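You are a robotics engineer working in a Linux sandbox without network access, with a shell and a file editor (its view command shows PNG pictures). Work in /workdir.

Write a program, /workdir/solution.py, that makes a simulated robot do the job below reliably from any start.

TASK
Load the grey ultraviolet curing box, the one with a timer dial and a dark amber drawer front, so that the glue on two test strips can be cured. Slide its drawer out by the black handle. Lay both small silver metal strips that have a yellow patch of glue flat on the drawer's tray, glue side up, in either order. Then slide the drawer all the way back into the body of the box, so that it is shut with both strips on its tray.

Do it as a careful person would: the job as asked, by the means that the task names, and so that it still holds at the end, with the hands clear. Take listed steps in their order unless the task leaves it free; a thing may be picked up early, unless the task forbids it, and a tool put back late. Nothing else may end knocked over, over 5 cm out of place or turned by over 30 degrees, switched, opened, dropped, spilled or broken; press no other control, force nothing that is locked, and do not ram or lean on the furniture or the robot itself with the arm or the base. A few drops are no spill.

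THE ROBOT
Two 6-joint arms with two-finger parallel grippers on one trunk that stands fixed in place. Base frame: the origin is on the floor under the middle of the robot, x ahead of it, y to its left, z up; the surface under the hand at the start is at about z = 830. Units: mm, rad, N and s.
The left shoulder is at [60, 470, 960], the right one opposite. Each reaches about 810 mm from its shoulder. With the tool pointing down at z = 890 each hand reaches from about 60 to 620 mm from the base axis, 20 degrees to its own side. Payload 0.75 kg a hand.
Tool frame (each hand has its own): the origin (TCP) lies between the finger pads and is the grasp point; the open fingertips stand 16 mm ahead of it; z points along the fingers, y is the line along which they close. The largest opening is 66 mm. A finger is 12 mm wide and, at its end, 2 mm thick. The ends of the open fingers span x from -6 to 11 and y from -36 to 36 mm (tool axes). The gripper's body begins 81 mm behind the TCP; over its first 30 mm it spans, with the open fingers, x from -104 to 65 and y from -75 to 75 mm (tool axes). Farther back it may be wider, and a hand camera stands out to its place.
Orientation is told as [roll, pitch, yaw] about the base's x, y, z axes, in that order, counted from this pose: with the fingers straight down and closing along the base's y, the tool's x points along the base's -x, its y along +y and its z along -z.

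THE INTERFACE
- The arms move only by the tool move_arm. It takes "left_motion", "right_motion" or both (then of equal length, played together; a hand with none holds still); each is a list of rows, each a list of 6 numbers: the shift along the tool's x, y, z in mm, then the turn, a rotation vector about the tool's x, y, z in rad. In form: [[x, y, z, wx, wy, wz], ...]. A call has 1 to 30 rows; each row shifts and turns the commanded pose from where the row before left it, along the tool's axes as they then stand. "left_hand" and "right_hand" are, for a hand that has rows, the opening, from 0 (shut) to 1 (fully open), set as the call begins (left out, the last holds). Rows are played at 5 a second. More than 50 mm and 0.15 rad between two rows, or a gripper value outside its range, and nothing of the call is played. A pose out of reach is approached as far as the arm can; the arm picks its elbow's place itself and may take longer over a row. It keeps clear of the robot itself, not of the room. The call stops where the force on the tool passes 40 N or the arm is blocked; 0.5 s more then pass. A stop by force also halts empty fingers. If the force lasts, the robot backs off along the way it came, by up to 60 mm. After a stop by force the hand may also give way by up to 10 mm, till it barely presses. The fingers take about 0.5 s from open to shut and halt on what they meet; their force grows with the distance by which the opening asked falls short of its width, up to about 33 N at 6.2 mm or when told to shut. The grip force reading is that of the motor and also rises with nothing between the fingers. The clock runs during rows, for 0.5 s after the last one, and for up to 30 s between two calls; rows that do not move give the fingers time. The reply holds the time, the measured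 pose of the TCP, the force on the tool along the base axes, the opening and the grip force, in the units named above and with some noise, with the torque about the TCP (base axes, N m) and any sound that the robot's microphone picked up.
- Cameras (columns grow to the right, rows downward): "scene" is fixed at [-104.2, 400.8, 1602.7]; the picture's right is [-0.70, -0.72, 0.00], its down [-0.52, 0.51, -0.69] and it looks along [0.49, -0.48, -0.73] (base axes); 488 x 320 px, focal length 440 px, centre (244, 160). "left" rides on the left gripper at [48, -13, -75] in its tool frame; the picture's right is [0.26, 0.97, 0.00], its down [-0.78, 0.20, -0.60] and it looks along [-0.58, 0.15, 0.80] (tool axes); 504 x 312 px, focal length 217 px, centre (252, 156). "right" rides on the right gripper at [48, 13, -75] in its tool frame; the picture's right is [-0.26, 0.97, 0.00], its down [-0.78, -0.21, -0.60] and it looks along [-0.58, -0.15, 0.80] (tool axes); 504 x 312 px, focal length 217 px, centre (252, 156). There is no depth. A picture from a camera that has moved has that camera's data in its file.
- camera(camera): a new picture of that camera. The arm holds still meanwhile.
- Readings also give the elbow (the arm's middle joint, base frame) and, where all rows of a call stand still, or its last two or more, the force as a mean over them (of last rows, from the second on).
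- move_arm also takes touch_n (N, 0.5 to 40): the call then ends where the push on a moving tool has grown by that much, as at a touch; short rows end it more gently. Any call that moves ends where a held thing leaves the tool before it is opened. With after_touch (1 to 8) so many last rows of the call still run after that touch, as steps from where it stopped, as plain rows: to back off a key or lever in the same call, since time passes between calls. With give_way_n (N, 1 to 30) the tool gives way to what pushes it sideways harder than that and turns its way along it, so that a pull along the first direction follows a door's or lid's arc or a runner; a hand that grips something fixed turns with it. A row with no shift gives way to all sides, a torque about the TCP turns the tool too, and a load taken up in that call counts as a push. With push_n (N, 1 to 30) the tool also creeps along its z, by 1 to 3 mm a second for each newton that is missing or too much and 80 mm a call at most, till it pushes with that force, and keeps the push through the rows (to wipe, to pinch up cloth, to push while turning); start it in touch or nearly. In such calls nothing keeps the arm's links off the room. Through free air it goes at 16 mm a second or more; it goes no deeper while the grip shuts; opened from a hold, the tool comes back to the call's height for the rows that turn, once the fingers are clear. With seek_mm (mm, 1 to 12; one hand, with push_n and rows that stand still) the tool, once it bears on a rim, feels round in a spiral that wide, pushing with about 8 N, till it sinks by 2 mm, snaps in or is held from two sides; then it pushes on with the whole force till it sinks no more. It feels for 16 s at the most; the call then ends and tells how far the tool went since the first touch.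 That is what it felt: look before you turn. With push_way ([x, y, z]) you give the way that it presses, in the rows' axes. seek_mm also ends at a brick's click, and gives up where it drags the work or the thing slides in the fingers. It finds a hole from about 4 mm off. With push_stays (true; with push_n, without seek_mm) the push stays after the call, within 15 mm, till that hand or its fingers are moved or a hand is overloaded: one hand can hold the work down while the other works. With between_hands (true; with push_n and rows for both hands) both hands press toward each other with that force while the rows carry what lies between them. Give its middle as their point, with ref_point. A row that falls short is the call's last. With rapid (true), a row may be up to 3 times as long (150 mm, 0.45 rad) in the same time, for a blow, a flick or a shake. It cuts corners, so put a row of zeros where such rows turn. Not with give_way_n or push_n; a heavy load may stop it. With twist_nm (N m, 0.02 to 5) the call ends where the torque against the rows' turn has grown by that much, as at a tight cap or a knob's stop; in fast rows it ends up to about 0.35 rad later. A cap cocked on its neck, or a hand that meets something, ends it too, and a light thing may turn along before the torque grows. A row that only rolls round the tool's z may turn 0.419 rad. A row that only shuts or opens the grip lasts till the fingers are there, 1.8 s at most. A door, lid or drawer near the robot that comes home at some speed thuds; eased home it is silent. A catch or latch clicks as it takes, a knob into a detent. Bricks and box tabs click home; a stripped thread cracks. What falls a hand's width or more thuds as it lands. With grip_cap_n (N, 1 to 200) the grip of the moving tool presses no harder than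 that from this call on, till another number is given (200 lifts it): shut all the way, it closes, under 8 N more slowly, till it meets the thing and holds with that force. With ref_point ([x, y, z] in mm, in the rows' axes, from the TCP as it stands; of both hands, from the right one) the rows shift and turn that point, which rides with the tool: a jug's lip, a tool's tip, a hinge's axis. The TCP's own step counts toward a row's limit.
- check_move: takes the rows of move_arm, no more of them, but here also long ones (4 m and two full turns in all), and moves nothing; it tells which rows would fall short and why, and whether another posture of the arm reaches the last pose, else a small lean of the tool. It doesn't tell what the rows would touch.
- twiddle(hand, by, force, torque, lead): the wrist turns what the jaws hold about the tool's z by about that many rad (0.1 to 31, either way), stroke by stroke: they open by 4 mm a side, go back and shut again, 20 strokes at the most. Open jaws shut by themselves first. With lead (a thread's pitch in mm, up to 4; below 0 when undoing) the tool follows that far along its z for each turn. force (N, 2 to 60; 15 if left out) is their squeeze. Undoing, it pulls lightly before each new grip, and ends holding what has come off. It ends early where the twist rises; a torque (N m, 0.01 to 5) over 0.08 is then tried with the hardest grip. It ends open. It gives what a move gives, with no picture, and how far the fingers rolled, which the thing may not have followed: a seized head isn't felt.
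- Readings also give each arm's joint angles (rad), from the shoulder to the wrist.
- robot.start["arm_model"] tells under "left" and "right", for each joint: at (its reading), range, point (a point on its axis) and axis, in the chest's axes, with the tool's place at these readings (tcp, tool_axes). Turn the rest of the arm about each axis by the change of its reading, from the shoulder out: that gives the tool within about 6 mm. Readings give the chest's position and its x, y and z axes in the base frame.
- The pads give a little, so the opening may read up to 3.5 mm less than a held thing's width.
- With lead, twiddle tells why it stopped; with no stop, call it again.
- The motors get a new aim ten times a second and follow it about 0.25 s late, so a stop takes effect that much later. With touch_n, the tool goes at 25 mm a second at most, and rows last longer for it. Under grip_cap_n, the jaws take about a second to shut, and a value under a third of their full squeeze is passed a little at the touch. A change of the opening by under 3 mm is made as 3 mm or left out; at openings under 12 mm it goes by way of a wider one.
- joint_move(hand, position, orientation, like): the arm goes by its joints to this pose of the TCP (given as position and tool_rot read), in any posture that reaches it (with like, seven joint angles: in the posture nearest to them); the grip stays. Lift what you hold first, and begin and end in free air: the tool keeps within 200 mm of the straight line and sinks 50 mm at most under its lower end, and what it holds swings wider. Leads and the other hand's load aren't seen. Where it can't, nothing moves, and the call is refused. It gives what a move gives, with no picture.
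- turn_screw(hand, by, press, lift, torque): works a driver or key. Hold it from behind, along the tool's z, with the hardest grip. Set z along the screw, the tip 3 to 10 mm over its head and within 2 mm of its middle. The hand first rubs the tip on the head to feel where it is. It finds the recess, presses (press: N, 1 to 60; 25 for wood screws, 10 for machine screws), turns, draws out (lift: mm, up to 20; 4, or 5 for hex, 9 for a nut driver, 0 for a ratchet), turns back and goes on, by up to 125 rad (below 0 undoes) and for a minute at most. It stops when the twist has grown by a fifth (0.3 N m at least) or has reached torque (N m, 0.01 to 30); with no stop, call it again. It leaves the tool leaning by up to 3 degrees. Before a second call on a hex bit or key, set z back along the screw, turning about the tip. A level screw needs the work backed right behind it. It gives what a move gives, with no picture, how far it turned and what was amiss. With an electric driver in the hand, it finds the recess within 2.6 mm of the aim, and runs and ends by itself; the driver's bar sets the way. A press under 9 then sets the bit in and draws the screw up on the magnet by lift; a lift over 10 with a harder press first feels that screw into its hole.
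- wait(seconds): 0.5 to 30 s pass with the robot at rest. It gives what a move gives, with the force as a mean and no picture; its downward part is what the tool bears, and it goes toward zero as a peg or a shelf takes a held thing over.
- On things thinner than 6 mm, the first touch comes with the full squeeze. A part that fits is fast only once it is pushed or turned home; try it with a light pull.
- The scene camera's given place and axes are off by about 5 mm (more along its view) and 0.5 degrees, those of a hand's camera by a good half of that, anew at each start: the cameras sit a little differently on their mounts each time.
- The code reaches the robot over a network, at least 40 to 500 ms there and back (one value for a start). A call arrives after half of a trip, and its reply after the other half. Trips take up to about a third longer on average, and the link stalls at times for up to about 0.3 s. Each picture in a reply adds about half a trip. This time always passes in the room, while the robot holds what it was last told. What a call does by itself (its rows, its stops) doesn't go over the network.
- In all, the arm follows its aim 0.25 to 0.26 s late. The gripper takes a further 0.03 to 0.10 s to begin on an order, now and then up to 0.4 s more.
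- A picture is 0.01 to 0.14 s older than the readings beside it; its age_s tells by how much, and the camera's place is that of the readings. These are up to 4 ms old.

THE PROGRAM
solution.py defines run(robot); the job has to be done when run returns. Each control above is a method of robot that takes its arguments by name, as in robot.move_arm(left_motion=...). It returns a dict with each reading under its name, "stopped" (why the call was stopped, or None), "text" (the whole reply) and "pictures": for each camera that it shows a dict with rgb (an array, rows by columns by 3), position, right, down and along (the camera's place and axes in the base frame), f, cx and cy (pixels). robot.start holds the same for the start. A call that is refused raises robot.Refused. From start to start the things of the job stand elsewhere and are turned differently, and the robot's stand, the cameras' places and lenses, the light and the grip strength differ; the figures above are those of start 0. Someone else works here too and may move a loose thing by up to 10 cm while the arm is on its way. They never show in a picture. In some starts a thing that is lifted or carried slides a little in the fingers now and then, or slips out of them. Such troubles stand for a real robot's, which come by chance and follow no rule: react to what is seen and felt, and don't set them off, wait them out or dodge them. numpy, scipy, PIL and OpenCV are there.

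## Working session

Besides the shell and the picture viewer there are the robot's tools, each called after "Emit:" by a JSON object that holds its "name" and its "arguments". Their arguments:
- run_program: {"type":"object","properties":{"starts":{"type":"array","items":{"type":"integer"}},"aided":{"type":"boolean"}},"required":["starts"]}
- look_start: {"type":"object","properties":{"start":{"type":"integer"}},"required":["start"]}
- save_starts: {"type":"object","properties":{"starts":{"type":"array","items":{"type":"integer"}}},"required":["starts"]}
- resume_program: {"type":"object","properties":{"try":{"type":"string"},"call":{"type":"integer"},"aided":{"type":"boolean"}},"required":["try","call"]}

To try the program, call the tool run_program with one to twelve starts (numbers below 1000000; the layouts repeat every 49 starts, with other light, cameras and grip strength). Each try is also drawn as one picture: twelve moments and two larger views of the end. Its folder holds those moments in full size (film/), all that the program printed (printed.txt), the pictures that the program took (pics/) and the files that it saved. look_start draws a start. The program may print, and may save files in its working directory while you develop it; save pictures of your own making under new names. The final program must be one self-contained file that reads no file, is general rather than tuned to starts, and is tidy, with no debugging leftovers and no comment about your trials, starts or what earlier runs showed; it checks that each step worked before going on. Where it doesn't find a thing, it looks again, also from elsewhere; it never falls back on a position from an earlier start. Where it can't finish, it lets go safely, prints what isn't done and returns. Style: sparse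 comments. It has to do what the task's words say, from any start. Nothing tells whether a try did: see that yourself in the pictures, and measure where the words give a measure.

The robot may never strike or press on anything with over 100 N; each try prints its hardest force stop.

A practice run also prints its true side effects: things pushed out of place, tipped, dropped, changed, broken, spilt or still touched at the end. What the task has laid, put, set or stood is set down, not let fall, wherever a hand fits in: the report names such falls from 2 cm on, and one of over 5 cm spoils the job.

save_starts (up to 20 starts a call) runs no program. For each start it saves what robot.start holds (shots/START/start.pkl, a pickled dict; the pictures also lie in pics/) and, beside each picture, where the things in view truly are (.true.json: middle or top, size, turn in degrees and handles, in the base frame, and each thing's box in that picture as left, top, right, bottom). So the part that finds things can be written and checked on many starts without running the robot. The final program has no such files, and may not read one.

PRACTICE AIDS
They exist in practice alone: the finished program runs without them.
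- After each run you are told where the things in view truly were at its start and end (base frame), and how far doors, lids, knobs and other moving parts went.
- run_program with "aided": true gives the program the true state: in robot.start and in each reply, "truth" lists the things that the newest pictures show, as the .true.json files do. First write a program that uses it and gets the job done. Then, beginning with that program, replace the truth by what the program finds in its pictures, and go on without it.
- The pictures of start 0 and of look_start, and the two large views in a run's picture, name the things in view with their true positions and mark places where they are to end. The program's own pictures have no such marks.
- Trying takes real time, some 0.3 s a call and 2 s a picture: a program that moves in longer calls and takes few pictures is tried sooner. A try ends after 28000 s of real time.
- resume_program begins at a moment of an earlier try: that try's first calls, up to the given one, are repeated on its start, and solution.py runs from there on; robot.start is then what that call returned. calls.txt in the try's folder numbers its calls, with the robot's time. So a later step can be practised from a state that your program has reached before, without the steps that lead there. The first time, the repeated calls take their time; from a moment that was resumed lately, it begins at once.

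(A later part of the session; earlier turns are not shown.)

```bash
cd /workdir && wc -l src/*.py && cat src/00_head.py src/10_arm.py src/20_view.py
```

```text
  124 src/00_head.py
  211 src/10_arm.py
  197 src/20_view.py
  152 src/30_box.py
   78 src/40_strip.py
  154 src/50_room.py
  219 src/60_plan.py
   89 src/65_scene.py
  401 src/70_job.py
 1625 total
"""Loads the ultraviolet curing box: drawer out, both glued strips onto its tray, drawer in.

The hands' readings are off by several degrees, so each arm is first calibrated against the
box's front panel. A pose is (x, y, z, azimuth, tilt, spin) of the point between the fingertips.
Units are mm and rad.
"""
import itertools
from dataclasses import astuple, dataclass, replace

import cv2
import numpy as np
from scipy.ndimage import map_coordinates
from scipy.optimize import least_squares
from scipy.spatial.transform import Rotation

DEG = np.pi / 180
BENCH_Z = 830.0
TIP = np.array([3.5, 0.0, 16.0])
TIP_HALF = 4.75
FULL_OPENING = 66.0

# The curing box, from the middle of the shut drawer's handle; x points into the box.
HANDLE_Z = 890.0
TRAY_Z = 862.0
TRAVEL = 200.0


class Stuck(Exception):
    """The job cannot go on."""


def wrap(angle):
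    return (angle + np.pi) % (2 * np.pi) - np.pi


def turn(angle, i, j):
    angle = np.asarray(angle, float)
    m = np.broadcast_to(np.eye(3), angle.shape + (3, 3)).copy()
    m[..., i, i] = m[..., j, j] = np.cos(angle)
    m[..., j, i] = np.sin(angle)
    m[..., i, j] = -np.sin(angle)
    return m


def rot_z(angle):
    return turn(angle, 0, 1)


def rot_y(angle):
    return turn(angle, 2, 0)


def rot_vec(vector):
    return cv2.Rodrigues(np.asarray(vector, float))[0]


def heading(angle):
    return np.array([np.cos(angle), np.sin(angle), 0.0])


def tool_frame(pose):
    """The TCP and the tool's axes at one pose or many."""
    pose = np.asarray(pose, float)
    axes = rot_z(pose[..., 3]) @ rot_y(np.pi - pose[..., 4]) @ rot_z(pose[..., 5])
    return pose[..., :3] - axes @ TIP, axes


def shifted(pose, offset):
    return pose + np.r_[offset, 0, 0, 0]


def raised(pose, height):
    return shifted(pose, [0, 0, height])


def backed_off(pose, distance):
    along = tool_frame(pose)[1][..., 2]
    return pose - distance * np.concatenate([along, 0 * along], -1)


def span(a, b):
    """How far the hand moves between poses, with turns counted at its rim."""
    d = np.asarray(b) - np.asarray(a)
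    return np.sqrt((d[..., :3] ** 2).sum(-1) + 200 ** 2 * (d[..., 3:] ** 2).sum(-1))


def between(a, b, step):
    count = max(1, int(np.ceil(span(a, b) / step)))
    return a + np.outer(np.arange(1, count + 1) / count, b - a)


@dataclass
class Place:
    """Where a thing stands on a level surface."""
    x: float
    y: float
    z: float
    yaw: float

    @property
    def origin(self):
        return np.array([self.x, self.y, self.z])

    def to_base(self, points):
        return np.asarray(points, float) @ rot_z(self.yaw).T + self.origin

    def to_own(self, points):
        return (np.asarray(points, float) - self.origin) @ rot_z(self.yaw)

    def moved(self, shift):
        return Place(*(self.origin + shift), self.yaw)

    def turned(self, angle, pivot):
        """This place turned about a point in its own axes."""
        return Place(*(self.to_base(pivot) - rot_z(self.yaw + angle) @ pivot), self.yaw + angle)

    def distance(self, other):
        return np.linalg.norm(self.origin - other.origin)

    def matches(self, other):
        return self.distance(other) < 12 and abs(wrap(self.yaw - other.yaw)) < 8 * DEG

    def pose(self, x, y, z, azimuth, tilt, spin=0.0):
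        return np.r_[self.to_base([x, y, z]), self.yaw + azimuth, tilt, spin]


class Arm:
    """One arm's kinematics and calibration, and moves that allow for its joints' friction."""

    JOINTS = [0, 1, 3, 4, 5, 6]
    FRICTION = np.array([[-0.2, 0.17, -0.55, -0.3, -0.4, -0.2], [0.2, 0.8, 0.45, 0.35, 0.3, 0.2]]) * DEG
    SHOULDER_LOAD = 1.14 * DEG / 300
    STRETCHED = 58 * DEG
    LIMIT_MARGINS = np.array([5, 2, 5, 5, 5, 5]) * DEG

    def __init__(self, robot, name):
        self.robot, self.name, self.reply = robot, name, robot.start
        model = robot.start["arm_model"][name]
        chest = np.array(robot.start["chest position"])
        points = np.array(model["point"])[self.JOINTS] + chest
        tcp = np.array(model["tcp"]) + chest
        axes = Rotation.from_matrix(np.array(model["tool_axes"]).T).as_matrix()
        self.shoulder = points[1]
        self.lengths = np.linalg.norm(np.diff([points[1], points[2], points[4], tcp], axis=0), axis=1)

        self.command = self.aim = self.inverse(tcp, axes)
        own_axes = self.joint_axes(self.command)[0]
        self.signs = np.sign((own_axes * np.array(model["axis"])[self.JOINTS]).sum(1))
        self.zero = self.command - self.signs * np.array(model["at"])[self.JOINTS]
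        ranges = np.array(model["range"])[self.JOINTS]
        self.limits = np.sort(ranges * self.signs[:, None] + self.zero[:, None], axis=1)

        picture = robot.start["pictures"][name]
        self.camera_at = (np.array(picture["position"]) - tcp) @ axes
        self.camera_axes = axes.T @ np.array([picture[k] for k in ("right", "down", "along")]).T
        self.outline_shift = np.zeros(3)
        self.mount = np.zeros(6)
        self.offsets = np.zeros(6)
        self.doubt = np.full(6, 0.3)
        self.spin = 0.0
        self.outline_shift = self.mount[:3] = fit_mount(View(picture, self))
        self.open_view = View(picture, self)

    def links(self, q):
        """The elbow, the wrist, the TCP and the tool's axes."""
        q = np.moveaxis(np.asarray(q, float), -1, 0)
        upper = rot_z(q[0]) @ rot_y(q[1])
        fore = upper @ rot_y(q[2])
        axes = fore @ rot_z(q[3]) @ rot_y(q[4]) @ rot_z(q[5])
        elbow = self.shoulder + self.lengths[0] * upper[..., 2]
        wrist = elbow + self.lengths[1] * fore[..., 2]
        return elbow, wrist, wrist + self.lengths[2] * axes[..., 2], axes

    def forward(self, q):
        return self.links(q)[2:]

    def inverse(self, tcp, axes):
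        """Joint angles with the elbow up; NaN where the wrist is out of reach."""
        a, b, c = self.lengths
        w = tcp - c * axes[..., 2] - self.shoulder
        cosine = ((w ** 2).sum(-1) - a * a - b * b) / (2 * a * b)
        bend = np.arccos(np.where(np.abs(cosine) <= 1, cosine, np.nan))
        waist = np.arctan2(w[..., 1], w[..., 0])
        lean = (np.arctan2(np.hypot(w[..., 0], w[..., 1]), w[..., 2])
                - np.arctan2(b * np.sin(bend), a + b * np.cos(bend)))
        m = np.swapaxes(rot_z(waist) @ rot_y(lean + bend), -1, -2) @ axes
        return np.stack([waist, lean, bend, np.arctan2(m[..., 1, 2], m[..., 0, 2]),
                         np.arccos(np.clip(m[..., 2, 2], -1, 1)),
                         np.arctan2(m[..., 2, 1], -m[..., 2, 0])], -1)

    def joint_axes(self, q):
        """Each joint's axis and a point on it."""
        elbow, wrist, _, axes = self.links(q)
        side = rot_z(q[0])[:, 1]
        along = (wrist - elbow) / self.lengths[1]
        return (np.array([[0, 0, 1], side, side, along, axes @ rot_z(-q[5])[:, 1], axes[:, 2]]),
                np.array([self.shoulder, self.shoulder, elbow, wrist, wrist, wrist]))

    def solve(self, poses):
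        """The joint readings at which the hand truly has these poses."""
        return self.inverse(*tool_frame(poses)) - self.offsets

    def ease(self, q):
        """How far the joints keep from their limits, from a stretched elbow and from a straight wrist."""
        limits = (np.minimum(q - self.limits[:, 0], self.limits[:, 1] - q) - self.LIMIT_MARGINS).min(-1)
        elbow, wrist = 0.42 * (q[..., 2] - 17 * DEG), q[..., 4] - 13 * DEG
        return np.nan_to_num(np.minimum(limits, np.minimum(elbow, wrist)), nan=-1)

    def bearing(self, point):
        return np.arctan2(point[1] - self.shoulder[1], point[0] - self.shoulder[0])

    @property
    def joints(self):
        return self.signs * np.array(self.reply[self.name + "_joint angles"])[self.JOINTS] + self.zero

    @property
    def width(self):
        return self.reply[self.name + "_width"]

    @property
    def tip(self):
        tcp, axes = self.forward(self.joints + self.offsets)
        return tcp + axes @ TIP

    @property
    def pose(self):
        axes = self.forward(self.joints + self.offsets)[1] @ rot_z(-self.spin)
        bearing = self.bearing(self.tip)
        azimuth = bearing + wrap(np.arctan2(-axes[0, 1], axes[1, 1]) - bearing)
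        return np.r_[self.tip, azimuth, np.arctan2(-axes[2, 0], -axes[2, 2]), self.spin]

    def dead_band(self, q):
        """How far a command must lead each joint to move it down, and to move it up."""
        low, high = self.FRICTION.copy()
        low[1] -= self.SHOULDER_LOAD * np.hypot(*(self.links(q)[1] - self.shoulder)[:2])
        return low, high

    def play(self, commands, opening=None):
        """Plays joint commands as rows and lets the arm come to rest; False if they were cut short."""
        rows = []
        tcp, axes = self.forward(self.command)
        for q in commands:
            goal, goal_axes = self.forward(q)
            twist = Rotation.from_matrix(axes.T @ goal_axes).as_rotvec()
            parts = int(max(np.linalg.norm(goal - tcp) / 48, np.linalg.norm(twist) / 0.14)) + 1
            for _ in range(parts):
                rows.append((np.r_[(goal - tcp) @ axes, twist] / parts).tolist())
                axes = axes @ rot_vec(twist / parts)
            tcp = goal
        rows += [[0.0] * 6] * 2
        self.command = np.array(commands[-1])
        hand = {} if opening is None else {self.name + "_hand": float(np.clip(opening / FULL_OPENING, 0, 1))}
        for first in range(0, len(rows), 30):
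            self.reply = self.robot.move_arm(**{self.name + "_motion": rows[first:first + 30]}, **hand)
            if self.reply["stopped"]:
                self.command, self.doubt = self.joints, np.full(6, 20.0)
                return False
        return True

    def follow(self, poses, opening=None, free=True):
        """Moves through poses; False if one is out of reach, the hand is blocked or it loses its load.

        Near full stretch the joints' friction alone can trip the force stop, so there the move is taken up again.
        """
        poses = np.array(poses)
        if np.isnan(self.solve(poses)).any():
            return False
        for _ in range(5):
            if self.attempt(poses, opening, free):
                return True
            if "force" not in self.reply["stopped"] or self.joints[2] > self.STRETCHED:
                break
            poses, free = poses[min(span(poses, self.pose).argmin() + 1, len(poses) - 1):], True
        return False

    def attempt(self, poses, opening, free):
        """A free move also shows where the command stands, which a stop leaves in doubt."""
        previous = start = self.joints if free else self.aim
        lead = self.command - previous
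        commands = []
        for q in self.solve(poses):
            low, high = self.dead_band(q)
            lead = np.clip(lead + 6 * (q - previous), low, high)
            commands.append(q + lead)
            previous = q
        self.aim, self.spin = previous, poses[-1][5]
        if not self.play(commands, opening):
            return False
        if free:
            sliding = (np.abs(previous - start) > 2 * DEG) & ((lead == low) | (lead == high))
            gain = sliding * self.doubt / (self.doubt + 1)
            self.command += gain * (self.joints - previous)
            self.doubt = self.doubt * (1 - gain) + 0.04
        return True

    def settle(self, pose):
        """Corrects what friction left of a move."""
        goal = self.solve(pose)
        low, high = self.dead_band(goal)
        for _ in range(4):
            error = goal - self.joints
            if np.linalg.norm(self.tip - pose[:3]) < 3 and np.abs(error[3:]).max() < 0.02:
                break
            lead = self.command - self.joints
            pushed = np.where(error > 0, np.maximum(lead, high - 0.1 * DEG), np.minimum(lead, low + 0.1 * DEG))
            moving = np.abs(error) > np.array([1, 1, 2, 4, 4, 6]) * 0.0018
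            self.play([np.where(moving, goal + pushed, self.command)])
        self.aim = self.joints

    def touch_down(self, pose):
        """Lowers the fingertips till they bear lightly on what is under them, and gives the pose aimed at last."""
        # A slight inward slant sets the elbow's friction against the shoulder's.
        above = shifted(raised(pose, np.clip(self.tip[2] - pose[2], 12, 17)), 0.8 * heading(self.bearing(pose)))
        aim = raised(pose, 9)
        if not self.follow(between(self.pose, above, 10)):
            return self.pose
        self.settle(above)
        self.follow(between(above, aim, 3), free=False)
        height, least_lag = self.tip[2], self.tip[2] - aim[2]
        while aim[2] > pose[2] - 18:
            aim = raised(aim, -2)
            if not self.follow([aim], free=False):
                return self.pose
            lag = self.tip[2] - aim[2]
            # A stall well above the surface may be friction alone, so it has to last longer.
            if height - self.tip[2] < 1 and lag > least_lag + 2.5 + np.clip(self.tip[2] - pose[2] - 4, 0, 7):
                break
            height, least_lag = self.tip[2], min(least_lag, lag)
        return aim

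    def grip(self, opening):
        """Sets the opening, once more if a stop halts the fingers, and gives the width reached."""
        if not self.play([self.command] * 2, opening):
            self.play([self.command] * 2, opening)
        return self.width


class View:
    """A picture, its colour maps and where its camera stood."""

    FINGER = np.array([(-4, -3, 17), (12, -3, 17), (-4, 5, 17), (12, 5, 17), (-27, -2, -60),
                       (33, 3, -48), (33, 42, -48), (-27, 42, -64), (33, 42, -64), (33, 3, -64)], float)

    def __init__(self, picture, arm=None):
        self.arm = arm
        self.focal = picture["f"]
        self.centre = np.array([picture["cx"], picture["cy"]]) - 0.5
        self.read_at = np.array(picture["position"], float)
        self.read_axes = np.array([picture[k] for k in ("right", "down", "along")]).T
        self.joints = arm.joints if arm else None
        self.width = arm.width if arm else None
        self.play = np.zeros(6)
        self.panel = None

        rgb = cv2.GaussianBlur(picture["rgb"].astype(np.float32), (0, 0), 0.7)
        lit = rgb[(rgb.min(2) > 30) & (rgb.max(2) < 245)]
        if len(lit) > 1000:
            rgb /= np.median(lit / lit.mean(1, keepdims=True), axis=0)
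        self.rgb = rgb
        red, green, blue = np.moveaxis(rgb, -1, 0)
        total = red + green + blue + 40
        self.maps = {"dark": -0.3 * np.log(total),
                     "light": 0.3 * np.log(total),
                     "yellow": 1.5 * (np.minimum(red, green) - blue) / total,
                     "glue": 1.5 * (np.minimum(red, green) - blue) / total * (green > 0.72 * red) * (green > 60),
                     "red": 1.5 * (red - green) / total,
                     "green": 2 * (green - np.maximum(red, blue)) / total}
        self.hidden = self.finger_mask()

    def finger_mask(self):
        mask = np.zeros(self.rgb.shape[:2], np.uint8)
        for side in (-1, 1) if self.arm else ():
            points = (self.FINGER + [0, self.width / 2, 0]) * [1, side, 1]
            eye = self.arm.camera_at + self.arm.outline_shift, self.arm.camera_axes
            cv2.fillConvexPoly(mask, cv2.convexHull(self.project(points, eye).astype(np.int32)), 1)
        return mask

    def camera(self, offsets=None, mount=None):
        """The camera's true place and axes, by the arm's calibration."""
        if not self.arm:
            return self.read_at, self.read_axes
        offsets = self.arm.offsets + self.play if offsets is None else offsets
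        mount = self.arm.mount if mount is None else mount
        tcps, frames = self.arm.forward([self.joints, self.joints + offsets])
        at = (self.read_at - tcps[0]) @ frames[0] + mount[:3]
        return tcps[1] + frames[1] @ at, frames[1] @ rot_vec(mount[3:]) @ frames[0].T @ self.read_axes

    def project(self, points, eye=None):
        at, axes = eye or self.camera()
        seen = (points - at) @ axes
        return seen[..., :2] / np.maximum(seen[..., 2:], 3) * self.focal + self.centre

    def ray_to(self, point):
        ray = point - self.camera()[0]
        return ray / np.linalg.norm(ray)

    def on_level(self, pixels, z, eye=None):
        """Where pixels' rays meet a level plane; NaN if they don't."""
        at, axes = eye or self.camera()
        flat = (np.asarray(pixels, float) - self.centre) / self.focal
        rays = flat @ axes[:, :2].T + axes[:, 2]
        reach = (z - at[2]) / np.where(np.abs(rays[..., 2:]) > 1e-6, rays[..., 2:], 1e-6)
        return at + rays * np.where(reach > 0, reach, np.nan)

    @staticmethod
    def sample(image, pixels, outside=None):
        where = [pixels[..., 1], pixels[..., 0]]
        if outside is None:
            return map_coordinates(image, where, order=1, mode="nearest")
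        return map_coordinates(image, where, order=0, cval=outside)

    def covered(self, pixels):
        return self.sample(self.hidden, pixels, outside=1) > 0

    def blobs(self, colour, level, least=5):
        """The pixels of each patch of a colour, largest first."""
        mask = (self.maps[colour] > level).astype(np.uint8)
        count, labels, stats, _ = cv2.connectedComponentsWithStats(mask)
        order = sorted(range(1, count), key=lambda i: -stats[i, cv2.CC_STAT_AREA])
        return [np.argwhere(labels == i)[:, ::-1] for i in order[:25] if stats[i, cv2.CC_STAT_AREA] >= least]

    def contrast(self, edges, eye, step, cap, masked=True):
        """How much stronger the edges' colours are a step inside them than a step outside."""
        inner, outer = (self.project(edges.points + k * edges.inward, eye) for k in (step, -step))
        seen = ~(self.covered(inner) | self.covered(outer)) if masked else True
        total = 0.0
        for colour in set(edges.colours):
            own = seen & (edges.colours == colour)
            rise = self.sample(self.maps[colour], inner[own]) - self.sample(self.maps[colour], outer[own])
            total += rise.clip(-cap, cap).sum()
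        return total

    def match(self, edges, eye, radius, masked=True, least=0.04):
        """Finds each model edge along its normal: which were found, where, and the normals."""
        pixels = self.project(edges.points, eye)
        along = self.project(edges.points + edges.along, eye) - pixels
        along /= np.linalg.norm(along, axis=1, keepdims=True) + 1e-9
        normals = along[:, ::-1] * [-1, 1]
        inward = self.project(edges.points + edges.inward, eye) - pixels
        normals *= np.sign((normals * inward).sum(1, keepdims=True))
        steps = np.arange(-radius - 1, radius + 1.01, 0.5)
        lines = pixels[:, None] + normals[:, None] * steps[:, None]
        profile = np.zeros(lines.shape[:2])
        for colour in set(edges.colours):
            own = edges.colours == colour
            for side in (-1, 0, 1):
                profile[own] += self.sample(self.maps[colour], lines[own] + side * along[own, None]) / 3
        rise = profile[:, 4:] - profile[:, :-4]
        if masked:
            covered = self.covered(lines)
            rise[covered[:, 4:] | covered[:, :-4] | self.covered(pixels)[:, None]] = 0
        steps = steps[2:-2]
        best = np.clip(np.argmax(rise * (1 - 0.4 * (steps / radius) ** 2), 1), 1, len(steps) - 2)
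        before, peak, after = (rise[np.arange(len(best)), best + k] for k in (-1, 0, 1))
        fine = np.clip(0.5 * (before - after) / np.minimum(before - 2 * peak + after, -1e-6), -1, 1)
        found = peak > least
        hits = pixels + normals * (steps[best] + 0.5 * fine)[:, None]
        return found, hits[found], normals[found]

    def misfit(self, points, match, eye):
        found, hits, normals = match
        return ((self.project(points[found], eye) - hits) * normals).sum(1)


@dataclass
class Edges:
    """Points on a model's edges, each with its direction, its coloured side and that colour."""
    points: np.ndarray
    along: np.ndarray
    inward: np.ndarray
    colours: np.ndarray

    @classmethod
    def line(cls, a, b, inside, colour, count):
        a, b = np.array(a, float), np.array(b, float)
        points = a + np.outer((np.arange(count) + 1) / (count + 1), b - a)
        along = (b - a) / np.linalg.norm(b - a)
        inward = inside - a - ((inside - a) @ along) * along
        return cls(points, np.tile(along, (count, 1)),
                   np.tile(inward / np.linalg.norm(inward), (count, 1)), np.full(count, colour, object))

    @classmethod
    def join(cls, parts):
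        return cls(*(np.concatenate([getattr(p, k) for p in parts])
                     for k in ("points", "along", "inward", "colours")))

    @classmethod
    def polygon(cls, corners, colour, counts):
        corners = np.array(corners, float)
        return cls.join([cls.line(a, b, corners.mean(0), colour, n) for a, b, n in
                         zip(corners, np.roll(corners, -1, 0), itertools.cycle(counts))])

    def placed(self, place):
        axes = rot_z(place.yaw)
        return Edges(place.to_base(self.points), self.along @ axes.T, self.inward @ axes.T, self.colours)


def robust_fit(residuals, start, scale):
    return least_squares(residuals, start, loss="cauchy", f_scale=scale, x_scale="jac", max_nfev=12).x


def finger_edges(arm, width):
    """The fingers' edges as the hand's camera sees them when they point down, in tool axes."""
    near = np.sign(arm.camera_at[1])
    end = [(8.3, -0.2, 16.3), (-1.2, 0.0, 16.1)]
    parts = []
    for side, first, last in ((near, (17.7, 2.1, -23.2), (-26.0, 6.7, -55.9)),
                              (-near, (16.5, 4.0, -25.5), (-23.3, 6.2, -42.8))):
        corners = (np.array([first, *end, last]) + [0, width / 2, 0]) * [1, side, 1]
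        inside = np.array([3.0, side * (width / 2 + 2), -15.0])
        parts += [Edges.line(a, b, inside, "dark", n) for a, b, n in zip(corners, corners[1:], (10, 4, 14))]
    return Edges.join(parts)


def fit_mount(view):
    """How far a hand's camera sits off its place, from where the open fingers appear."""
    arm = view.arm
    edges = finger_edges(arm, view.width)

    def eye(shift):
        return arm.camera_at + shift, arm.camera_axes

    def refined(shift):
        for radius in (4, 3, 2):
            match = view.match(edges, eye(shift), radius, masked=False, least=0.025)
            shift = robust_fit(lambda s: np.r_[view.misfit(edges.points, match, eye(s)), s / 10], shift, radius / 4)
        return (np.abs(view.misfit(edges.points, match, eye(shift))) < 0.8).sum(), shift

    grid = np.array(list(itertools.product(np.arange(-6, 6.1, 1.5), np.arange(-6, 6.1, 1.5), range(-12, 13, 3))))
    best = sorted(grid @ arm.camera_axes.T, key=lambda s: view.contrast(edges, eye(s), 1.5, 0.06, masked=False))[-8:]
    count, shift = max(map(refined, best), key=lambda fit: fit[0])
    return shift if count >= 36 else np.zeros(3)
```

```bash
cd /workdir && cat src/30_box.py src/65_scene.py
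```

```text
def upright(x, y0, y1, z0, z1):
    return [(x, y0, z0), (x, y1, z0), (x, y1, z1), (x, y0, z1)]


def disc(x, y, z, radius):
    return [(x, y + 1.08 * radius * np.cos(a), z + 1.08 * radius * np.sin(a)) for a in np.arange(8) * np.pi / 4]


START_BUTTON = (34.5, 50.0, 978.0)
POWER_BUTTON = (35.0, 115.0, 978.0)
LABEL = (39.0, -5.0, 1025.0)
PANEL = Edges.join([Edges.polygon(upright(37, 50.5, 129.4, 1012.6, 1037.6), "dark", (10, 4)),
                    Edges.polygon(upright(39, -33.5, 23.5, 1016, 1034), "yellow", (8, 3)),
                    Edges.polygon(upright(35, 106, 124, 969, 987), "red", (2,)),
                    Edges.polygon(disc(*START_BUTTON, 7.6), "green", (1,)),
                    Edges.polygon(disc(35, -100, 1002, 15), "dark", (1,))])
AMBER = Edges.polygon(upright(29.5, -152.8, 152.8, 846.5, 935.3), "red", (24, 9))

# Spreads: an arm's joint offsets, their change between postures, and its camera's mount.
OFFSET_SPREAD = np.array([0.4, 0.6, 0.6, 2.5, 2.5, 2.5]) * DEG
PLAY_SPREAD = np.array([0.15, 0.15, 0.15, 0.5, 0.5, 0.5]) * DEG
MOUNT_SPREAD = np.array([0.7, 0.7, 1.5, 0.3 * DEG, 0.3 * DEG, 0.3 * DEG])
PIXEL_SPREAD = 0.8


def front(opening):
    return Edges.join([AMBER.placed(Place(-opening, 0, 0, 0)), PANEL])


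def lock_on(view, edges, eye, radii=(12, 8, 5, 3, 2)):
    """Moves a camera till the edges fit: the edges' match, how many fit, and that camera."""
    def moved(x):
        return eye[0] + x[:3], rot_vec(x[3:]) @ eye[1]

    x = np.zeros(6)
    for radius in radii:
        match = view.match(edges, moved(x), radius)
        prior = radius / 4 / np.array([10, 10, 10, 0.06, 0.06, 0.06])
        x = robust_fit(lambda v: np.r_[view.misfit(edges.points, match, moved(v)), v * prior], x, radius / 4)
    found, hits, normals = match
    good = np.abs(view.misfit(edges.points, match, moved(x))) < 1
    found[found] = good
    return (found, hits[good], normals[good]), int(good.sum()), moved(x)


def convincing(view, edges, count, eye):
    visible = (~view.covered(view.project(edges.points, eye))).sum()
    return count >= max(45, 0.7 * visible)


def find_box(view, model):
    """The box's place from its green button and its label or red button, or None."""
    eye = view.camera()
    marks = {colour: [b.mean(0) for b in view.blobs(colour, level)[:8]]
             for colour, level in (("green", 0.12), ("yellow", 0.15), ("red", 0.3))}
    guesses = []
    for green in marks["green"]:
        for colour, point in (("yellow", LABEL), ("red", POWER_BUTTON)):
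            for other in marks[colour]:
                def residuals(x):
                    points = Place(x[0], x[1], 0, x[2]).to_base([START_BUTTON, point])
                    miss = view.project(points, (eye[0], rot_vec(x[3:]) @ eye[1])) - [green, other]
                    return np.r_[miss.ravel() / 1.5, x[2] / 0.2, x[3:] / 0.05]

                ahead = eye[0] + 350 * (eye[1] @ np.r_[(green - view.centre) / view.focal, 1])
                fit = least_squares(residuals, np.r_[ahead[:2], 0, 0, 0, 0], x_scale="jac", max_nfev=30)
                if fit.cost < 12:
                    guesses.append((fit.cost, fit.x))
    for _, x in sorted(guesses, key=lambda g: g[0])[:6]:
        box = Place(x[0], x[1], 0, x[2])
        edges = model.placed(box)
        match, count, locked = lock_on(view, edges, (eye[0], rot_vec(x[3:]) @ eye[1]), (20, 14, 9, 5, 3, 2))
        if count >= len(edges.points) / 2 and convincing(view, edges, count, locked):
            view.panel = model.points, match
            return box
    return None


def sight_box(view, box, model):
    """Matches the box's front in a picture, for the calibration; True if it is there."""
    edges = model.placed(box)
    at, axes = view.camera()
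    for tilt in np.vstack([np.zeros(3), np.eye(3), -np.eye(3)]) * 0.06:
        match, count, locked = lock_on(view, edges, (at, rot_vec(tilt) @ axes))
        if convincing(view, edges, count, locked):
            view.panel = model.points, match
            return True
    return False


def calibrate(box, arms, views):
    """Fits the box's place and the errors of these arms to all sightings of the box."""
    views = [v for v in views if v.panel]

    def unpack(x):
        errors, plays = np.split(x[3:], [12 * len(arms)])
        return Place(x[0], x[1], 0, x[2]), errors.reshape(-1, 2, 6), plays.reshape(-1, 6)

    def residuals(x):
        place, errors, plays = unpack(x)
        parts = [(plays / PLAY_SPREAD).ravel()]
        for arm, (offsets, mount) in zip(arms, errors):
            parts += [offsets / OFFSET_SPREAD, (mount - np.r_[arm.outline_shift, 0, 0, 0]) / MOUNT_SPREAD]
        for view, play in zip(views, plays):
            offsets, mount = errors[arms.index(view.arm)] if arms else (view.arm.offsets, view.arm.mount)
            points, match = view.panel
            parts.append(view.misfit(place.to_base(points), match, view.camera(offsets + play, mount)) / PIXEL_SPREAD)
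        return np.concatenate(parts)

    start = np.concatenate([[box.x, box.y, box.yaw]] + [np.r_[a.offsets, a.mount] for a in arms]
                           + [v.play for v in views])
    box, errors, plays = unpack(least_squares(residuals, start, x_scale="jac", max_nfev=10).x)
    for arm, (offsets, mount) in zip(arms, errors):
        arm.offsets, arm.mount = offsets, mount
    for view, play in zip(views, plays):
        view.play = play
    return box


def drawer_place(box, opening):
    return Place(*box.to_base([-opening, 0, 0]), box.yaw)


def drawer_opening(view, box, expected):
    """How far the drawer stands out, from its amber front; None unless that and the panel are where they belong."""
    at, axes = view.camera()

    def eye(x):
        return at + x[1:4], rot_vec(x[4:]) @ axes

    def edges(x):
        return front(x[0]).placed(box)

    def fitted(opening):
        x = np.r_[opening, np.zeros(6)]
        for radius in (8, 5, 3, 2):
            match = view.match(edges(x), eye(x), radius)
            prior = radius / 2 * np.r_[0, np.full(3, 0.5), np.full(3, 1 / (0.4 * DEG))]
            x = robust_fit(lambda v: np.r_[view.misfit(edges(v).points, match, eye(v)), v * prior], x, radius / 4)
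        good = match[0].copy()
        good[good] = np.abs(view.misfit(edges(x).points, match, eye(x))) < 1.5
        amber, panel = np.split(good, [len(AMBER.points)])
        visible = ~view.covered(view.project(box.to_base(PANEL.points), eye(x)))
        in_place = np.linalg.norm(x[1:4]) < 10 and panel.sum() >= max(15, 0.6 * visible.sum())
        return amber.sum() * in_place, x[0]

    sharpest = max(np.arange(max(expected - 90, -9), min(expected + 90, TRAVEL + 12), 3),
                   key=lambda d: view.contrast(AMBER.placed(drawer_place(box, d)), (at, axes), 4, 0.25))
    count, opening = max(fitted(sharpest), fitted(expected))
    return opening if count >= 24 else None


@dataclass
class Scene:
    """What the pictures have shown so far."""
    box: Place = None
    opening: float = 0.0
    buttons: tuple = ()
    surveyed: bool = False
    strips: tuple = ()
    hints: tuple = ()

    @property
    def drawer(self):
        return drawer_place(self.box, self.opening)

    def slid(self, opening):
        """The scene with the drawer, and what lies on it, at another opening."""
        shift = (self.opening - opening) * heading(self.box.yaw)
        return replace(self, opening=opening,
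                       strips=tuple(strip.moved(shift) if on_tray(strip) else strip for strip in self.strips))

    def with_box(self, box):
        """The scene with the box, and what lies on its tray, at another place."""
        def carried(strip):
            return Place(*box.to_base(self.box.to_own(strip.origin)), strip.yaw + box.yaw - self.box.yaw)

        return replace(self, box=box, strips=tuple(carried(s) if on_tray(s) else s for s in self.strips))

    def fixtures(self):
        """The obstacles but for the strips. Room that has not been looked at counts as taken."""
        if not self.box:
            return [BENCH, replace(BENCH, low=(440, -2000, 0), high=(2000, 2000, 1060), support=False)]
        blocks = [BENCH, *box_blocks(self.box, self.opening), Block(self.box, (-210, -2000, 0), (600, -680, 1120)),
                  Block(self.box, (-210, 280, 0), (600, 2000, 900))]
        if self.buttons:
            return blocks + analyser_blocks(Place(*np.median(self.buttons, 0)[:2], 0, self.box.yaw))
        return blocks if self.surveyed else blocks + [Block(self.box, (-50, -900, 0), (400, -330, 1020))]

    def blocks(self, without=None):
        return self.fixtures() + [strip_block(strip) for strip in self.strips if strip is not without]

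    def stowed(self, strip):
        return on_tray(strip) and tray_room(self.drawer, strip) > 2

    def knows(self, strip):
        return any(other is strip for other in self.strips)

    def forget(self, strip):
        self.strips = tuple(other for other in self.strips if other is not strip)

    def notice_analyser(self, view):
        eye = view.camera()
        ring = np.array([24 * heading(angle) for angle in np.arange(12) * np.pi / 6])
        for point in patches(view, "red", 0.25, ANALYSER_BUTTON_Z, (8, 35), (10, 45)):
            around = view.sample(view.rgb.min(2), view.project(point + ring, eye), outside=0)
            if (np.median(around) > 1.2 * np.median(view.rgb) and np.linalg.norm(point - eye[0]) < 520
                    and self.box.to_own(point)[1] < -250 and in_sight(box_blocks(self.box, 0), eye[0], point[None])):
                self.buttons += (point,)

    def notice_strips(self, view):
        """Gives the strips that a picture shows well; other patches of glue become hints."""
        eye, seen = view.camera()[0], []
        for level in (BENCH_Z, TRAY_Z):
            for patch in glue_patches(view, level):
                x, y, _ = self.box.to_own(patch)
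                low, high, side = (-215, 380, 560) if level == BENCH_Z else (40 - self.opening, 30, 140)
                if not (low < x < high and abs(y) < side and in_sight(self.fixtures(), eye, patch[None])):
                    continue
                distance = np.linalg.norm(eye - patch)
                close = view.arm and distance < 340 and eye[2] - level > 0.35 * distance
                strip, quality = strip_at(view, patch, level) if close else (None, 0)
                if quality >= GOOD_FIT:
                    seen.append(replace(strip, z=level))
                else:
                    self.hints += (patch,)
        for strip in seen[:2]:
            older = [other for other in self.strips if not any(other is new for new in seen)]
            nearest = min(older, key=strip.distance, default=None)
            if nearest and (len(self.strips) == 2 or strip.distance(nearest) < 30):
                self.forget(nearest)
            self.strips += (strip,)
        return seen[:2]

    def next_hint(self, checked):
        """The patch nearest the handle that is neither a known strip's nor has been looked at."""
        known = checked + [strip.to_base(GLUE) for strip in self.strips]
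        self.hints = tuple(hint for hint in self.hints if all(np.linalg.norm(hint - point) > 35 for point in known))
        return min(self.hints, key=lambda hint: np.linalg.norm(hint - self.box.origin), default=None)
```

```bash
cd /workdir && cat src/70_job.py
```

```text
def degrees(*poses):
    return np.array(poses) * [1, 1, 1, DEG, DEG, DEG]


PARKED = dict(zip(("left", "right"), degrees((300, 500, 1085, 0, 0, 0), (280, -300, 1085, 0, 0, 0))))
SEARCH_POSES = degrees((260, 150, 1080, -20, 60, 0), (230, 250, 1100, -35, 55, 0), (250, 60, 1100, -30, 50, 0),
                       (220, 330, 1120, 0, 60, 0), (260, -20, 1110, -55, 55, 0))
# From the handle: poses to look from, and stretches of bench as x, y and half their sides.
FRONT_POSES = {"left": degrees((-130, 40, 1000, -20, 48, 0), (-120, 110, 960, -45, 40, 0),
                               (-170, 0, 1020, -30, 35, 0)),
               "right": degrees((-200, -200, 1030, 20, 40, 0), (-130, -120, 950, 45, 40, 0),
                                (-150, -150, 950, 75, 25, 0), (-160, -60, 1000, 35, 35, 0),
                                (-110, -170, 990, 60, 45, 0))}
ANALYSER_POSES = degrees((-170, -330, 1010, -10, 35, 0), (-190, -400, 1030, 10, 30, 0),
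                         (-170, -280, 1040, -35, 35, 0))
DRAWER_POSES = degrees((-60, 30, 1000, -15, 32, 0), (-50, 70, 990, -40, 30, 0))
AREAS = ((-90, -280, 90, 120), (130, -280, 150, 80), (-90, -60, 90, 120), (-130, -480, 70, 100),
         (-90, 150, 90, 120))
HANDLE_TILT = 62 * DEG
HANDLE_OPENING = 40.0
OPEN = TRAVEL - 1


def rectangle(half_x, half_y):
    return np.array([(x * half_x, y * half_y, 0.0) for x in (-1, 0, 1) for y in (-1, 0, 1)])


class Job:
    """The left hand works the drawer and the right hand the strips."""

    def __init__(self, robot):
        self.robot = robot
        self.left, self.right = self.arms = [Arm(robot, "left"), Arm(robot, "right")]
        self.scene = Scene()
        self.views = []
        self.confirmed = []
        self.hemmed_in = False
        self.failures = 0
        self.unparked = list(self.arms)

    def do(self):
        self.locate_box()
        self.locate_analyser()
        for _ in range(30):
            if not self.locate_strips():
                self.uncover("a strip is not to be found")
            elif not all(map(self.scene.stowed, self.scene.strips)):
                self.advance()
            elif (self.scene.opening < OPEN / 2 or self.confirm_strips()) and self.slide_drawer(0):
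                return
        raise Stuck("the strips do not get onto the tray")

    def finish(self):
        """Lets go of whatever is held and takes the hands clear."""
        if self.holds_strip(self.right):
            self.withdraw(self.right, self.let_go(self.right))
        if self.left.width < HANDLE_OPENING / 2:
            self.leave_handle(self.left)
        for arm in list(self.unparked):
            self.park(arm)

    def undone(self):
        missing = 2 - sum(map(self.scene.stowed, self.scene.strips))
        if missing:
            yield f"{missing} of the 2 strips not on the tray"
        if not self.drawer_at(0):
            yield "drawer not shut"

    # Moving and looking

    def go(self, arm, pose, opening=FULL_OPENING):
        """Brings an empty hand to a pose, with the other hand parked; False if there is no free way."""
        other = self.arms[arm is self.left]
        if other in self.unparked:
            self.park(other)
        self.unparked = [arm]
        parked = Block(Place(*PARKED[other.name][:3], 0), (-110, -110, -20), (130, 110, 400))
        return self.travel(arm, pose, opening, self.scene.blocks() + [parked])

    def travel(self, arm, pose, opening, blocks):
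        narrow = min(opening, arm.width)
        for _ in range(3):
            corners = Room(arm, blocks, narrow).route(arm.pose, pose)
            if corners is None:
                return False
            if all(arm.follow(between(arm.pose, corner, 40), narrow) for corner in corners):
                if opening > narrow + 3:
                    arm.grip(opening)
                return True
        raise Stuck(f"the {arm.name} arm is blocked")

    def park(self, arm):
        if not self.travel(arm, PARKED[arm.name], FULL_OPENING, self.scene.blocks()):
            raise Stuck(f"the {arm.name} arm finds no way out")
        self.unparked.remove(arm)

    def picture(self, arm):
        return View(self.robot.camera(camera=arm.name)["pictures"][arm.name], arm)

    def view_of(self, arm, points, distance, earlier):
        """A picture of these points from a side unlike the earlier ones, or None."""
        room = Room(arm, self.scene.blocks(), FULL_OPENING)
        for pose, ray in room.viewpoints(points, distance, earlier)[:6]:
            if self.go(arm, pose):
                earlier.append(ray)
                return self.picture(arm)
        return None

    # Finding things

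    def search_box(self):
        for pose in SEARCH_POSES:
            if self.go(self.left, pose):
                view = self.picture(self.left)
                box = find_box(view, front(self.scene.opening))
                if box:
                    return box, view
        raise Stuck("the curing box is not to be found")

    def locate_box(self):
        """Finds the box and calibrates both arms against it."""
        scene = self.scene
        box, view = self.search_box()
        self.views.append(view)
        scene.box = calibrate(box, self.arms, self.views)
        for arm, wanted in ((self.left, 1), (self.right, 3)):
            count = 0
            for pose in FRONT_POSES[arm.name]:
                if count < wanted and self.go(arm, scene.box.pose(*pose)):
                    self.views.append(self.picture(arm))
                    if sight_box(self.views[-1], scene.box, front(scene.opening)):
                        scene.box = calibrate(scene.box, self.arms, self.views)
                        count += 1
            if count < wanted - 1:
                raise Stuck(f"the {arm.name} camera does not make out the box")

    def box_moved(self):
        """Finds the box anew and tells whether it stands elsewhere now."""
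        box, view = self.search_box()
        box, old = calibrate(box, [], [view]), self.scene.box
        moved = box.distance(old) > 10 or abs(box.yaw - old.yaw) > 3 * DEG
        if moved:
            self.scene, self.confirmed = self.scene.with_box(box), []
        return moved

    def locate_analyser(self):
        """Finds the instrument that hems in the bench to the right of the box."""
        scene = self.scene
        for pose in ANALYSER_POSES:
            if not scene.buttons and self.go(self.right, scene.box.pose(*pose)):
                self.views.append(self.picture(self.right))
                scene.notice_analyser(self.views[-1])
        scene.surveyed = True
        for view in self.views:
            scene.notice_strips(view)

    def strip_near(self, view, point):
        """Notes what a picture shows and gives the strip in it that lies at this point, or None."""
        seen = self.scene.notice_strips(view) if view else []
        self.confirmed += seen
        return min((strip for strip in seen if np.linalg.norm(strip.origin - point) < 45),
                   key=lambda strip: np.linalg.norm(strip.origin - point), default=None)

    def inspect(self, point, arms, earlier=()):
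        """Looks closely at a spot, once with each of these arms, till a strip shows there."""
        earlier = list(earlier)
        for arm in arms:
            strip = self.strip_near(self.view_of(arm, point + rectangle(40, 40) + [0, 0, 5], 120, earlier), point)
            if strip:
                return strip
        return None

    def locate_strips(self):
        """Follows the hints and searches the bench till both strips are known."""
        scene, checked = self.scene, []
        areas = [(scene.box.to_base(rectangle(*area[2:]) + [*area[:2], BENCH_Z + 5]), []) for area in AREAS]
        if scene.opening > OPEN / 2:
            areas.insert(0, (scene.drawer.to_base(rectangle(70, 100) + [135, 0, TRAY_Z + 5]), []))
        searches = iter(areas * 2)
        while len(scene.strips) < 2:
            hint = scene.next_hint(checked)
            if hint is not None:
                checked.append(hint)
                self.inspect(hint, [self.right] * 2)
                continue
            points, earlier = next(searches, (None, None))
            if points is None:
                return False
            if earlier:
                checked.clear()
            view = self.view_of(self.right, points, 200, earlier)
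            if view:
                scene.notice_strips(view)
        return True

    def confirm_strips(self):
        """Whether both strips have been seen on the tray since the last one was let go."""
        scene = self.scene
        for strip in scene.strips:
            if (scene.knows(strip) and not any(strip is seen for seen in self.confirmed)
                    and not self.inspect(strip.origin, [self.right, self.left, self.left, self.right])):
                scene.forget(strip)
        return len(scene.strips) == 2 and all(map(scene.stowed, scene.strips))

    # The strips

    def uncover(self, trouble):
        """Shuts the drawer to get at the bench under it."""
        if self.scene.opening < OPEN / 2:
            raise Stuck(trouble)
        self.slide_drawer(0)

    def advance(self):
        """Does the next step toward both strips lying on the tray.

        A strip that the open drawer would hem in is first brought into the open. After a move that
        left a strip where it was, the next best move is taken.
        """
        scene, is_open = self.scene, self.drawer_at(OPEN)
        opened = scene if is_open else scene.slid(OPEN)
        waiting = [strip for strip in opened.strips if not opened.stowed(strip)]
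        ready = [strip for strip in waiting if not is_open and (on_tray(strip) or self.handy(strip, opened))]
        waiting = [strip for strip in waiting if strip not in ready]
        moves = self.moves(waiting, opened, last_resort=not is_open and not ready) if waiting else ()
        for move in itertools.islice(filter(None, moves), self.failures, None):
            if self.go(self.right, backed_off(move.start, HOVER), move.opening):
                self.shift(self.right, move)
                return
        self.failures = 0
        if ready:
            self.slide_drawer(OPEN)
        else:
            self.hemmed_in = True
            self.uncover("a strip is out of reach")

    def handy(self, strip, opened):
        """Whether a strip on the bench can be pinched and lifted with the drawer out."""
        blocks = opened.blocks(strip)
        return (not self.hemmed_in and lies_free(blocks, [strip], 4)[0]
                and Spots(self.right, blocks, [strip]).best()[0] >= 3)

    def moves(self, strips, opened, last_resort):
        """Moves that would help, the surest first; then with less room to spare."""
        scene, arm = self.scene, self.right
        tray = tray_spots(arm, opened.fixtures(), opened.drawer, list(filter(opened.stowed, opened.strips)))

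        def cases(*slacks):
            for slack, strip in itertools.product(slacks, strips):
                yield strip, [block if block.support else replace(block, margin=max(block.margin - slack, 0))
                              for block in scene.blocks(strip)]

        def into_the_open(strip, blocks, half, skews):
            return restage(arm, blocks, opened.blocks(strip), scene.box, strip, tray, half, skews)

        for slack in (0, 4, 7):
            for strip, blocks in cases(slack) if scene is opened else ():
                yield from itertools.islice(carries(arm, blocks, strip, tray), 2)
            for strip, blocks in cases(slack):
                yield into_the_open(strip, blocks, BARE_HALF, SLIGHT_SKEWS)
            for strip, blocks in cases(slack):
                yield hook(arm, blocks, scene.box, strip)
                yield into_the_open(strip, blocks, COVERED_HALF, SLIGHT_SKEWS[2:-2])
        for strip, blocks in cases(0, 4, 7):
            yield into_the_open(strip, blocks, BARE_HALF, STRONG_SKEWS)
            yield into_the_open(strip, blocks, COVERED_HALF, np.r_[SLIGHT_SKEWS, STRONG_SKEWS])
        for strip, blocks in cases(0, 4, 7) if last_resort else ():
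            yield press(arm, blocks, scene.box, strip)

    def shift(self, arm, move):
        """From above a strip: looks at it again, moves it if it still lies there, and sees where it ends."""
        scene, hover = self.scene, arm.pose
        view = self.picture(arm)
        strip = self.strip_near(view, move.strip.origin)
        if not strip and scene.knows(move.strip):
            strip = self.inspect(move.strip.origin, [arm] * 3, [view.ray_to(move.strip.origin)])
            if not strip:
                scene.forget(move.strip)
            elif move.suits(arm, strip) and not self.go(arm, hover, move.opening):
                return
        if not strip or not move.suits(arm, strip):
            return
        scene.forget(strip)
        pressed, expected = (self.carry if move.opening else self.drag)(arm, move, move.start_for(strip))
        self.withdraw(arm, pressed)
        scene.hints, self.confirmed, self.hemmed_in = (), [], False
        view = self.picture(arm)
        if not self.strip_near(view, expected) and len(scene.strips) < 2:
            self.inspect(expected, [arm] * 2, [view.ray_to(expected)])
        self.locate_strips()
        self.failures = self.failures + 1 if any(map(strip.matches, scene.strips)) else 0

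    def withdraw(self, arm, pressed):
        clear = np.r_[pressed[:2], arm.tip[2], pressed[3:]]
        arm.follow(np.vstack([between(pressed, raised(clear, 14), 6),
                              between(raised(clear, 14), backed_off(clear, HOVER), 24)]), free=False)
        arm.grip(max(arm.width, PINCH_OPENING))

    def drag(self, arm, move, start):
        """Gives the last pose aimed at and where the strip should lie now."""
        pose = arm.touch_down(start)
        way = (move.end - move.start)[:3]
        legs = int(np.linalg.norm(way) / 50) + 1
        for _ in range(legs):
            pressed = np.r_[pose[:2], arm.tip[2] - 9, pose[3:]]
            pose = shifted(pressed, way / legs)
            if not arm.follow(np.vstack([pressed, pressed, between(pressed, pose, 16)]), free=False):
                pose = arm.pose
                break
        return pose, move.target.origin

    def holds_strip(self, arm):
        return 19 < arm.width < 30

    def carry(self, arm, move, start):
        """Gives the last pose aimed at and where the strip should lie now."""
        pressed = arm.touch_down(start)
        arm.grip(0)
        if not self.holds_strip(arm):
            arm.grip(move.opening)
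            return pressed, move.strip.origin
        bias = np.clip(arm.tip[2] - start[2], -4, 8)
        lifted = np.r_[start[:2], move.way[0][2] + bias, start[3:]]
        going = arm.follow(between(pressed, lifted, 5), free=False)
        for corner in move.way[1:]:
            going = going and self.holds_strip(arm) and arm.follow(between(arm.pose, raised(corner, bias), 14))
        if going and self.holds_strip(arm):
            pressed = arm.touch_down(raised(move.end, max(bias - 4, 0)))
            arm.grip(RELEASE_OPENING)
            return pressed, move.target.origin
        return self.let_go(arm), np.r_[arm.tip[:2] + move.strip.origin[:2] - start[:2], self.level_under(arm)]

    def level_under(self, arm):
        x, y, _ = self.scene.drawer.to_own(arm.tip)
        return TRAY_Z if x > 37 and abs(y) < 140 else BENCH_Z

    def let_go(self, arm):
        """Sets down a strip that is still held, right where it is, and opens the fingers."""
        pose = arm.pose
        if self.holds_strip(arm):
            pose = arm.touch_down(np.r_[pose[:2], self.level_under(arm) + TIP_HALF * np.sin(pose[4]), pose[3:]])
        arm.grip(RELEASE_OPENING)
        return pose

    # The drawer

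    def drawer_at(self, goal):
        return abs(self.scene.opening - goal) < (8 if goal else 4)

    def handle_pose(self):
        return backed_off(self.scene.drawer.pose(0, 0, HANDLE_Z, 0, HANDLE_TILT, np.pi / 2), -11)

    def see_drawer(self):
        """Measures the drawer's opening from in front of it; False if the box is not seen at its place."""
        for pose in DRAWER_POSES:
            if self.go(self.left, self.scene.drawer.pose(*pose)):
                opening = drawer_opening(self.picture(self.left), self.scene.box, self.scene.opening)
                if opening is not None:
                    self.scene = self.scene.slid(np.clip(opening, 0, TRAVEL))
                    return True
        return False

    def slide_drawer(self, goal):
        """Slides the drawer till it is seen to stand at this opening; False if the box has been moved."""
        for tries_left in range(4, -1, -1):
            if not self.see_drawer() and self.box_moved():
                return False
            if self.drawer_at(goal):
                return True
            if tries_left and self.go(self.left, backed_off(self.handle_pose(), 70), HANDLE_OPENING):
                self.pull(self.left, goal)
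        raise Stuck("the drawer does not slide " + ("out" if goal else "shut"))

    def pull(self, arm, goal):
        """One go at the handle. It aims past the end of the travel, since the arm gives."""
        grasp = self.handle_pose()
        if arm.follow(between(arm.pose, grasp, 12)):
            arm.settle(grasp)
            if 3 < arm.grip(0) < 16:
                inward, first = heading(self.scene.box.yaw), arm.tip
                end = shifted(grasp, (self.scene.opening - goal + (-4 if goal else 10)) * inward)
                near = between(end, grasp, 28)[0]
                arm.follow(np.vstack([between(grasp, near, 12), between(near, end, 4)]), free=False)
                self.scene = self.scene.slid(np.clip(self.scene.opening - (arm.tip - first) @ inward, 0, TRAVEL))
        self.leave_handle(arm)

    def leave_handle(self, arm):
        arm.grip(HANDLE_OPENING)
        arm.follow(between(arm.pose, backed_off(arm.pose, 70), 12))


def run(robot):
    job = Job(robot)
    for step in (job.do, job.finish):
        try:
            step()
        except Exception as trouble:
            print("Trouble:", trouble)
    undone = "; ".join(job.undone())
    print("Not done: " + undone if undone else "Done: the drawer is shut with both strips on its tray.")
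```

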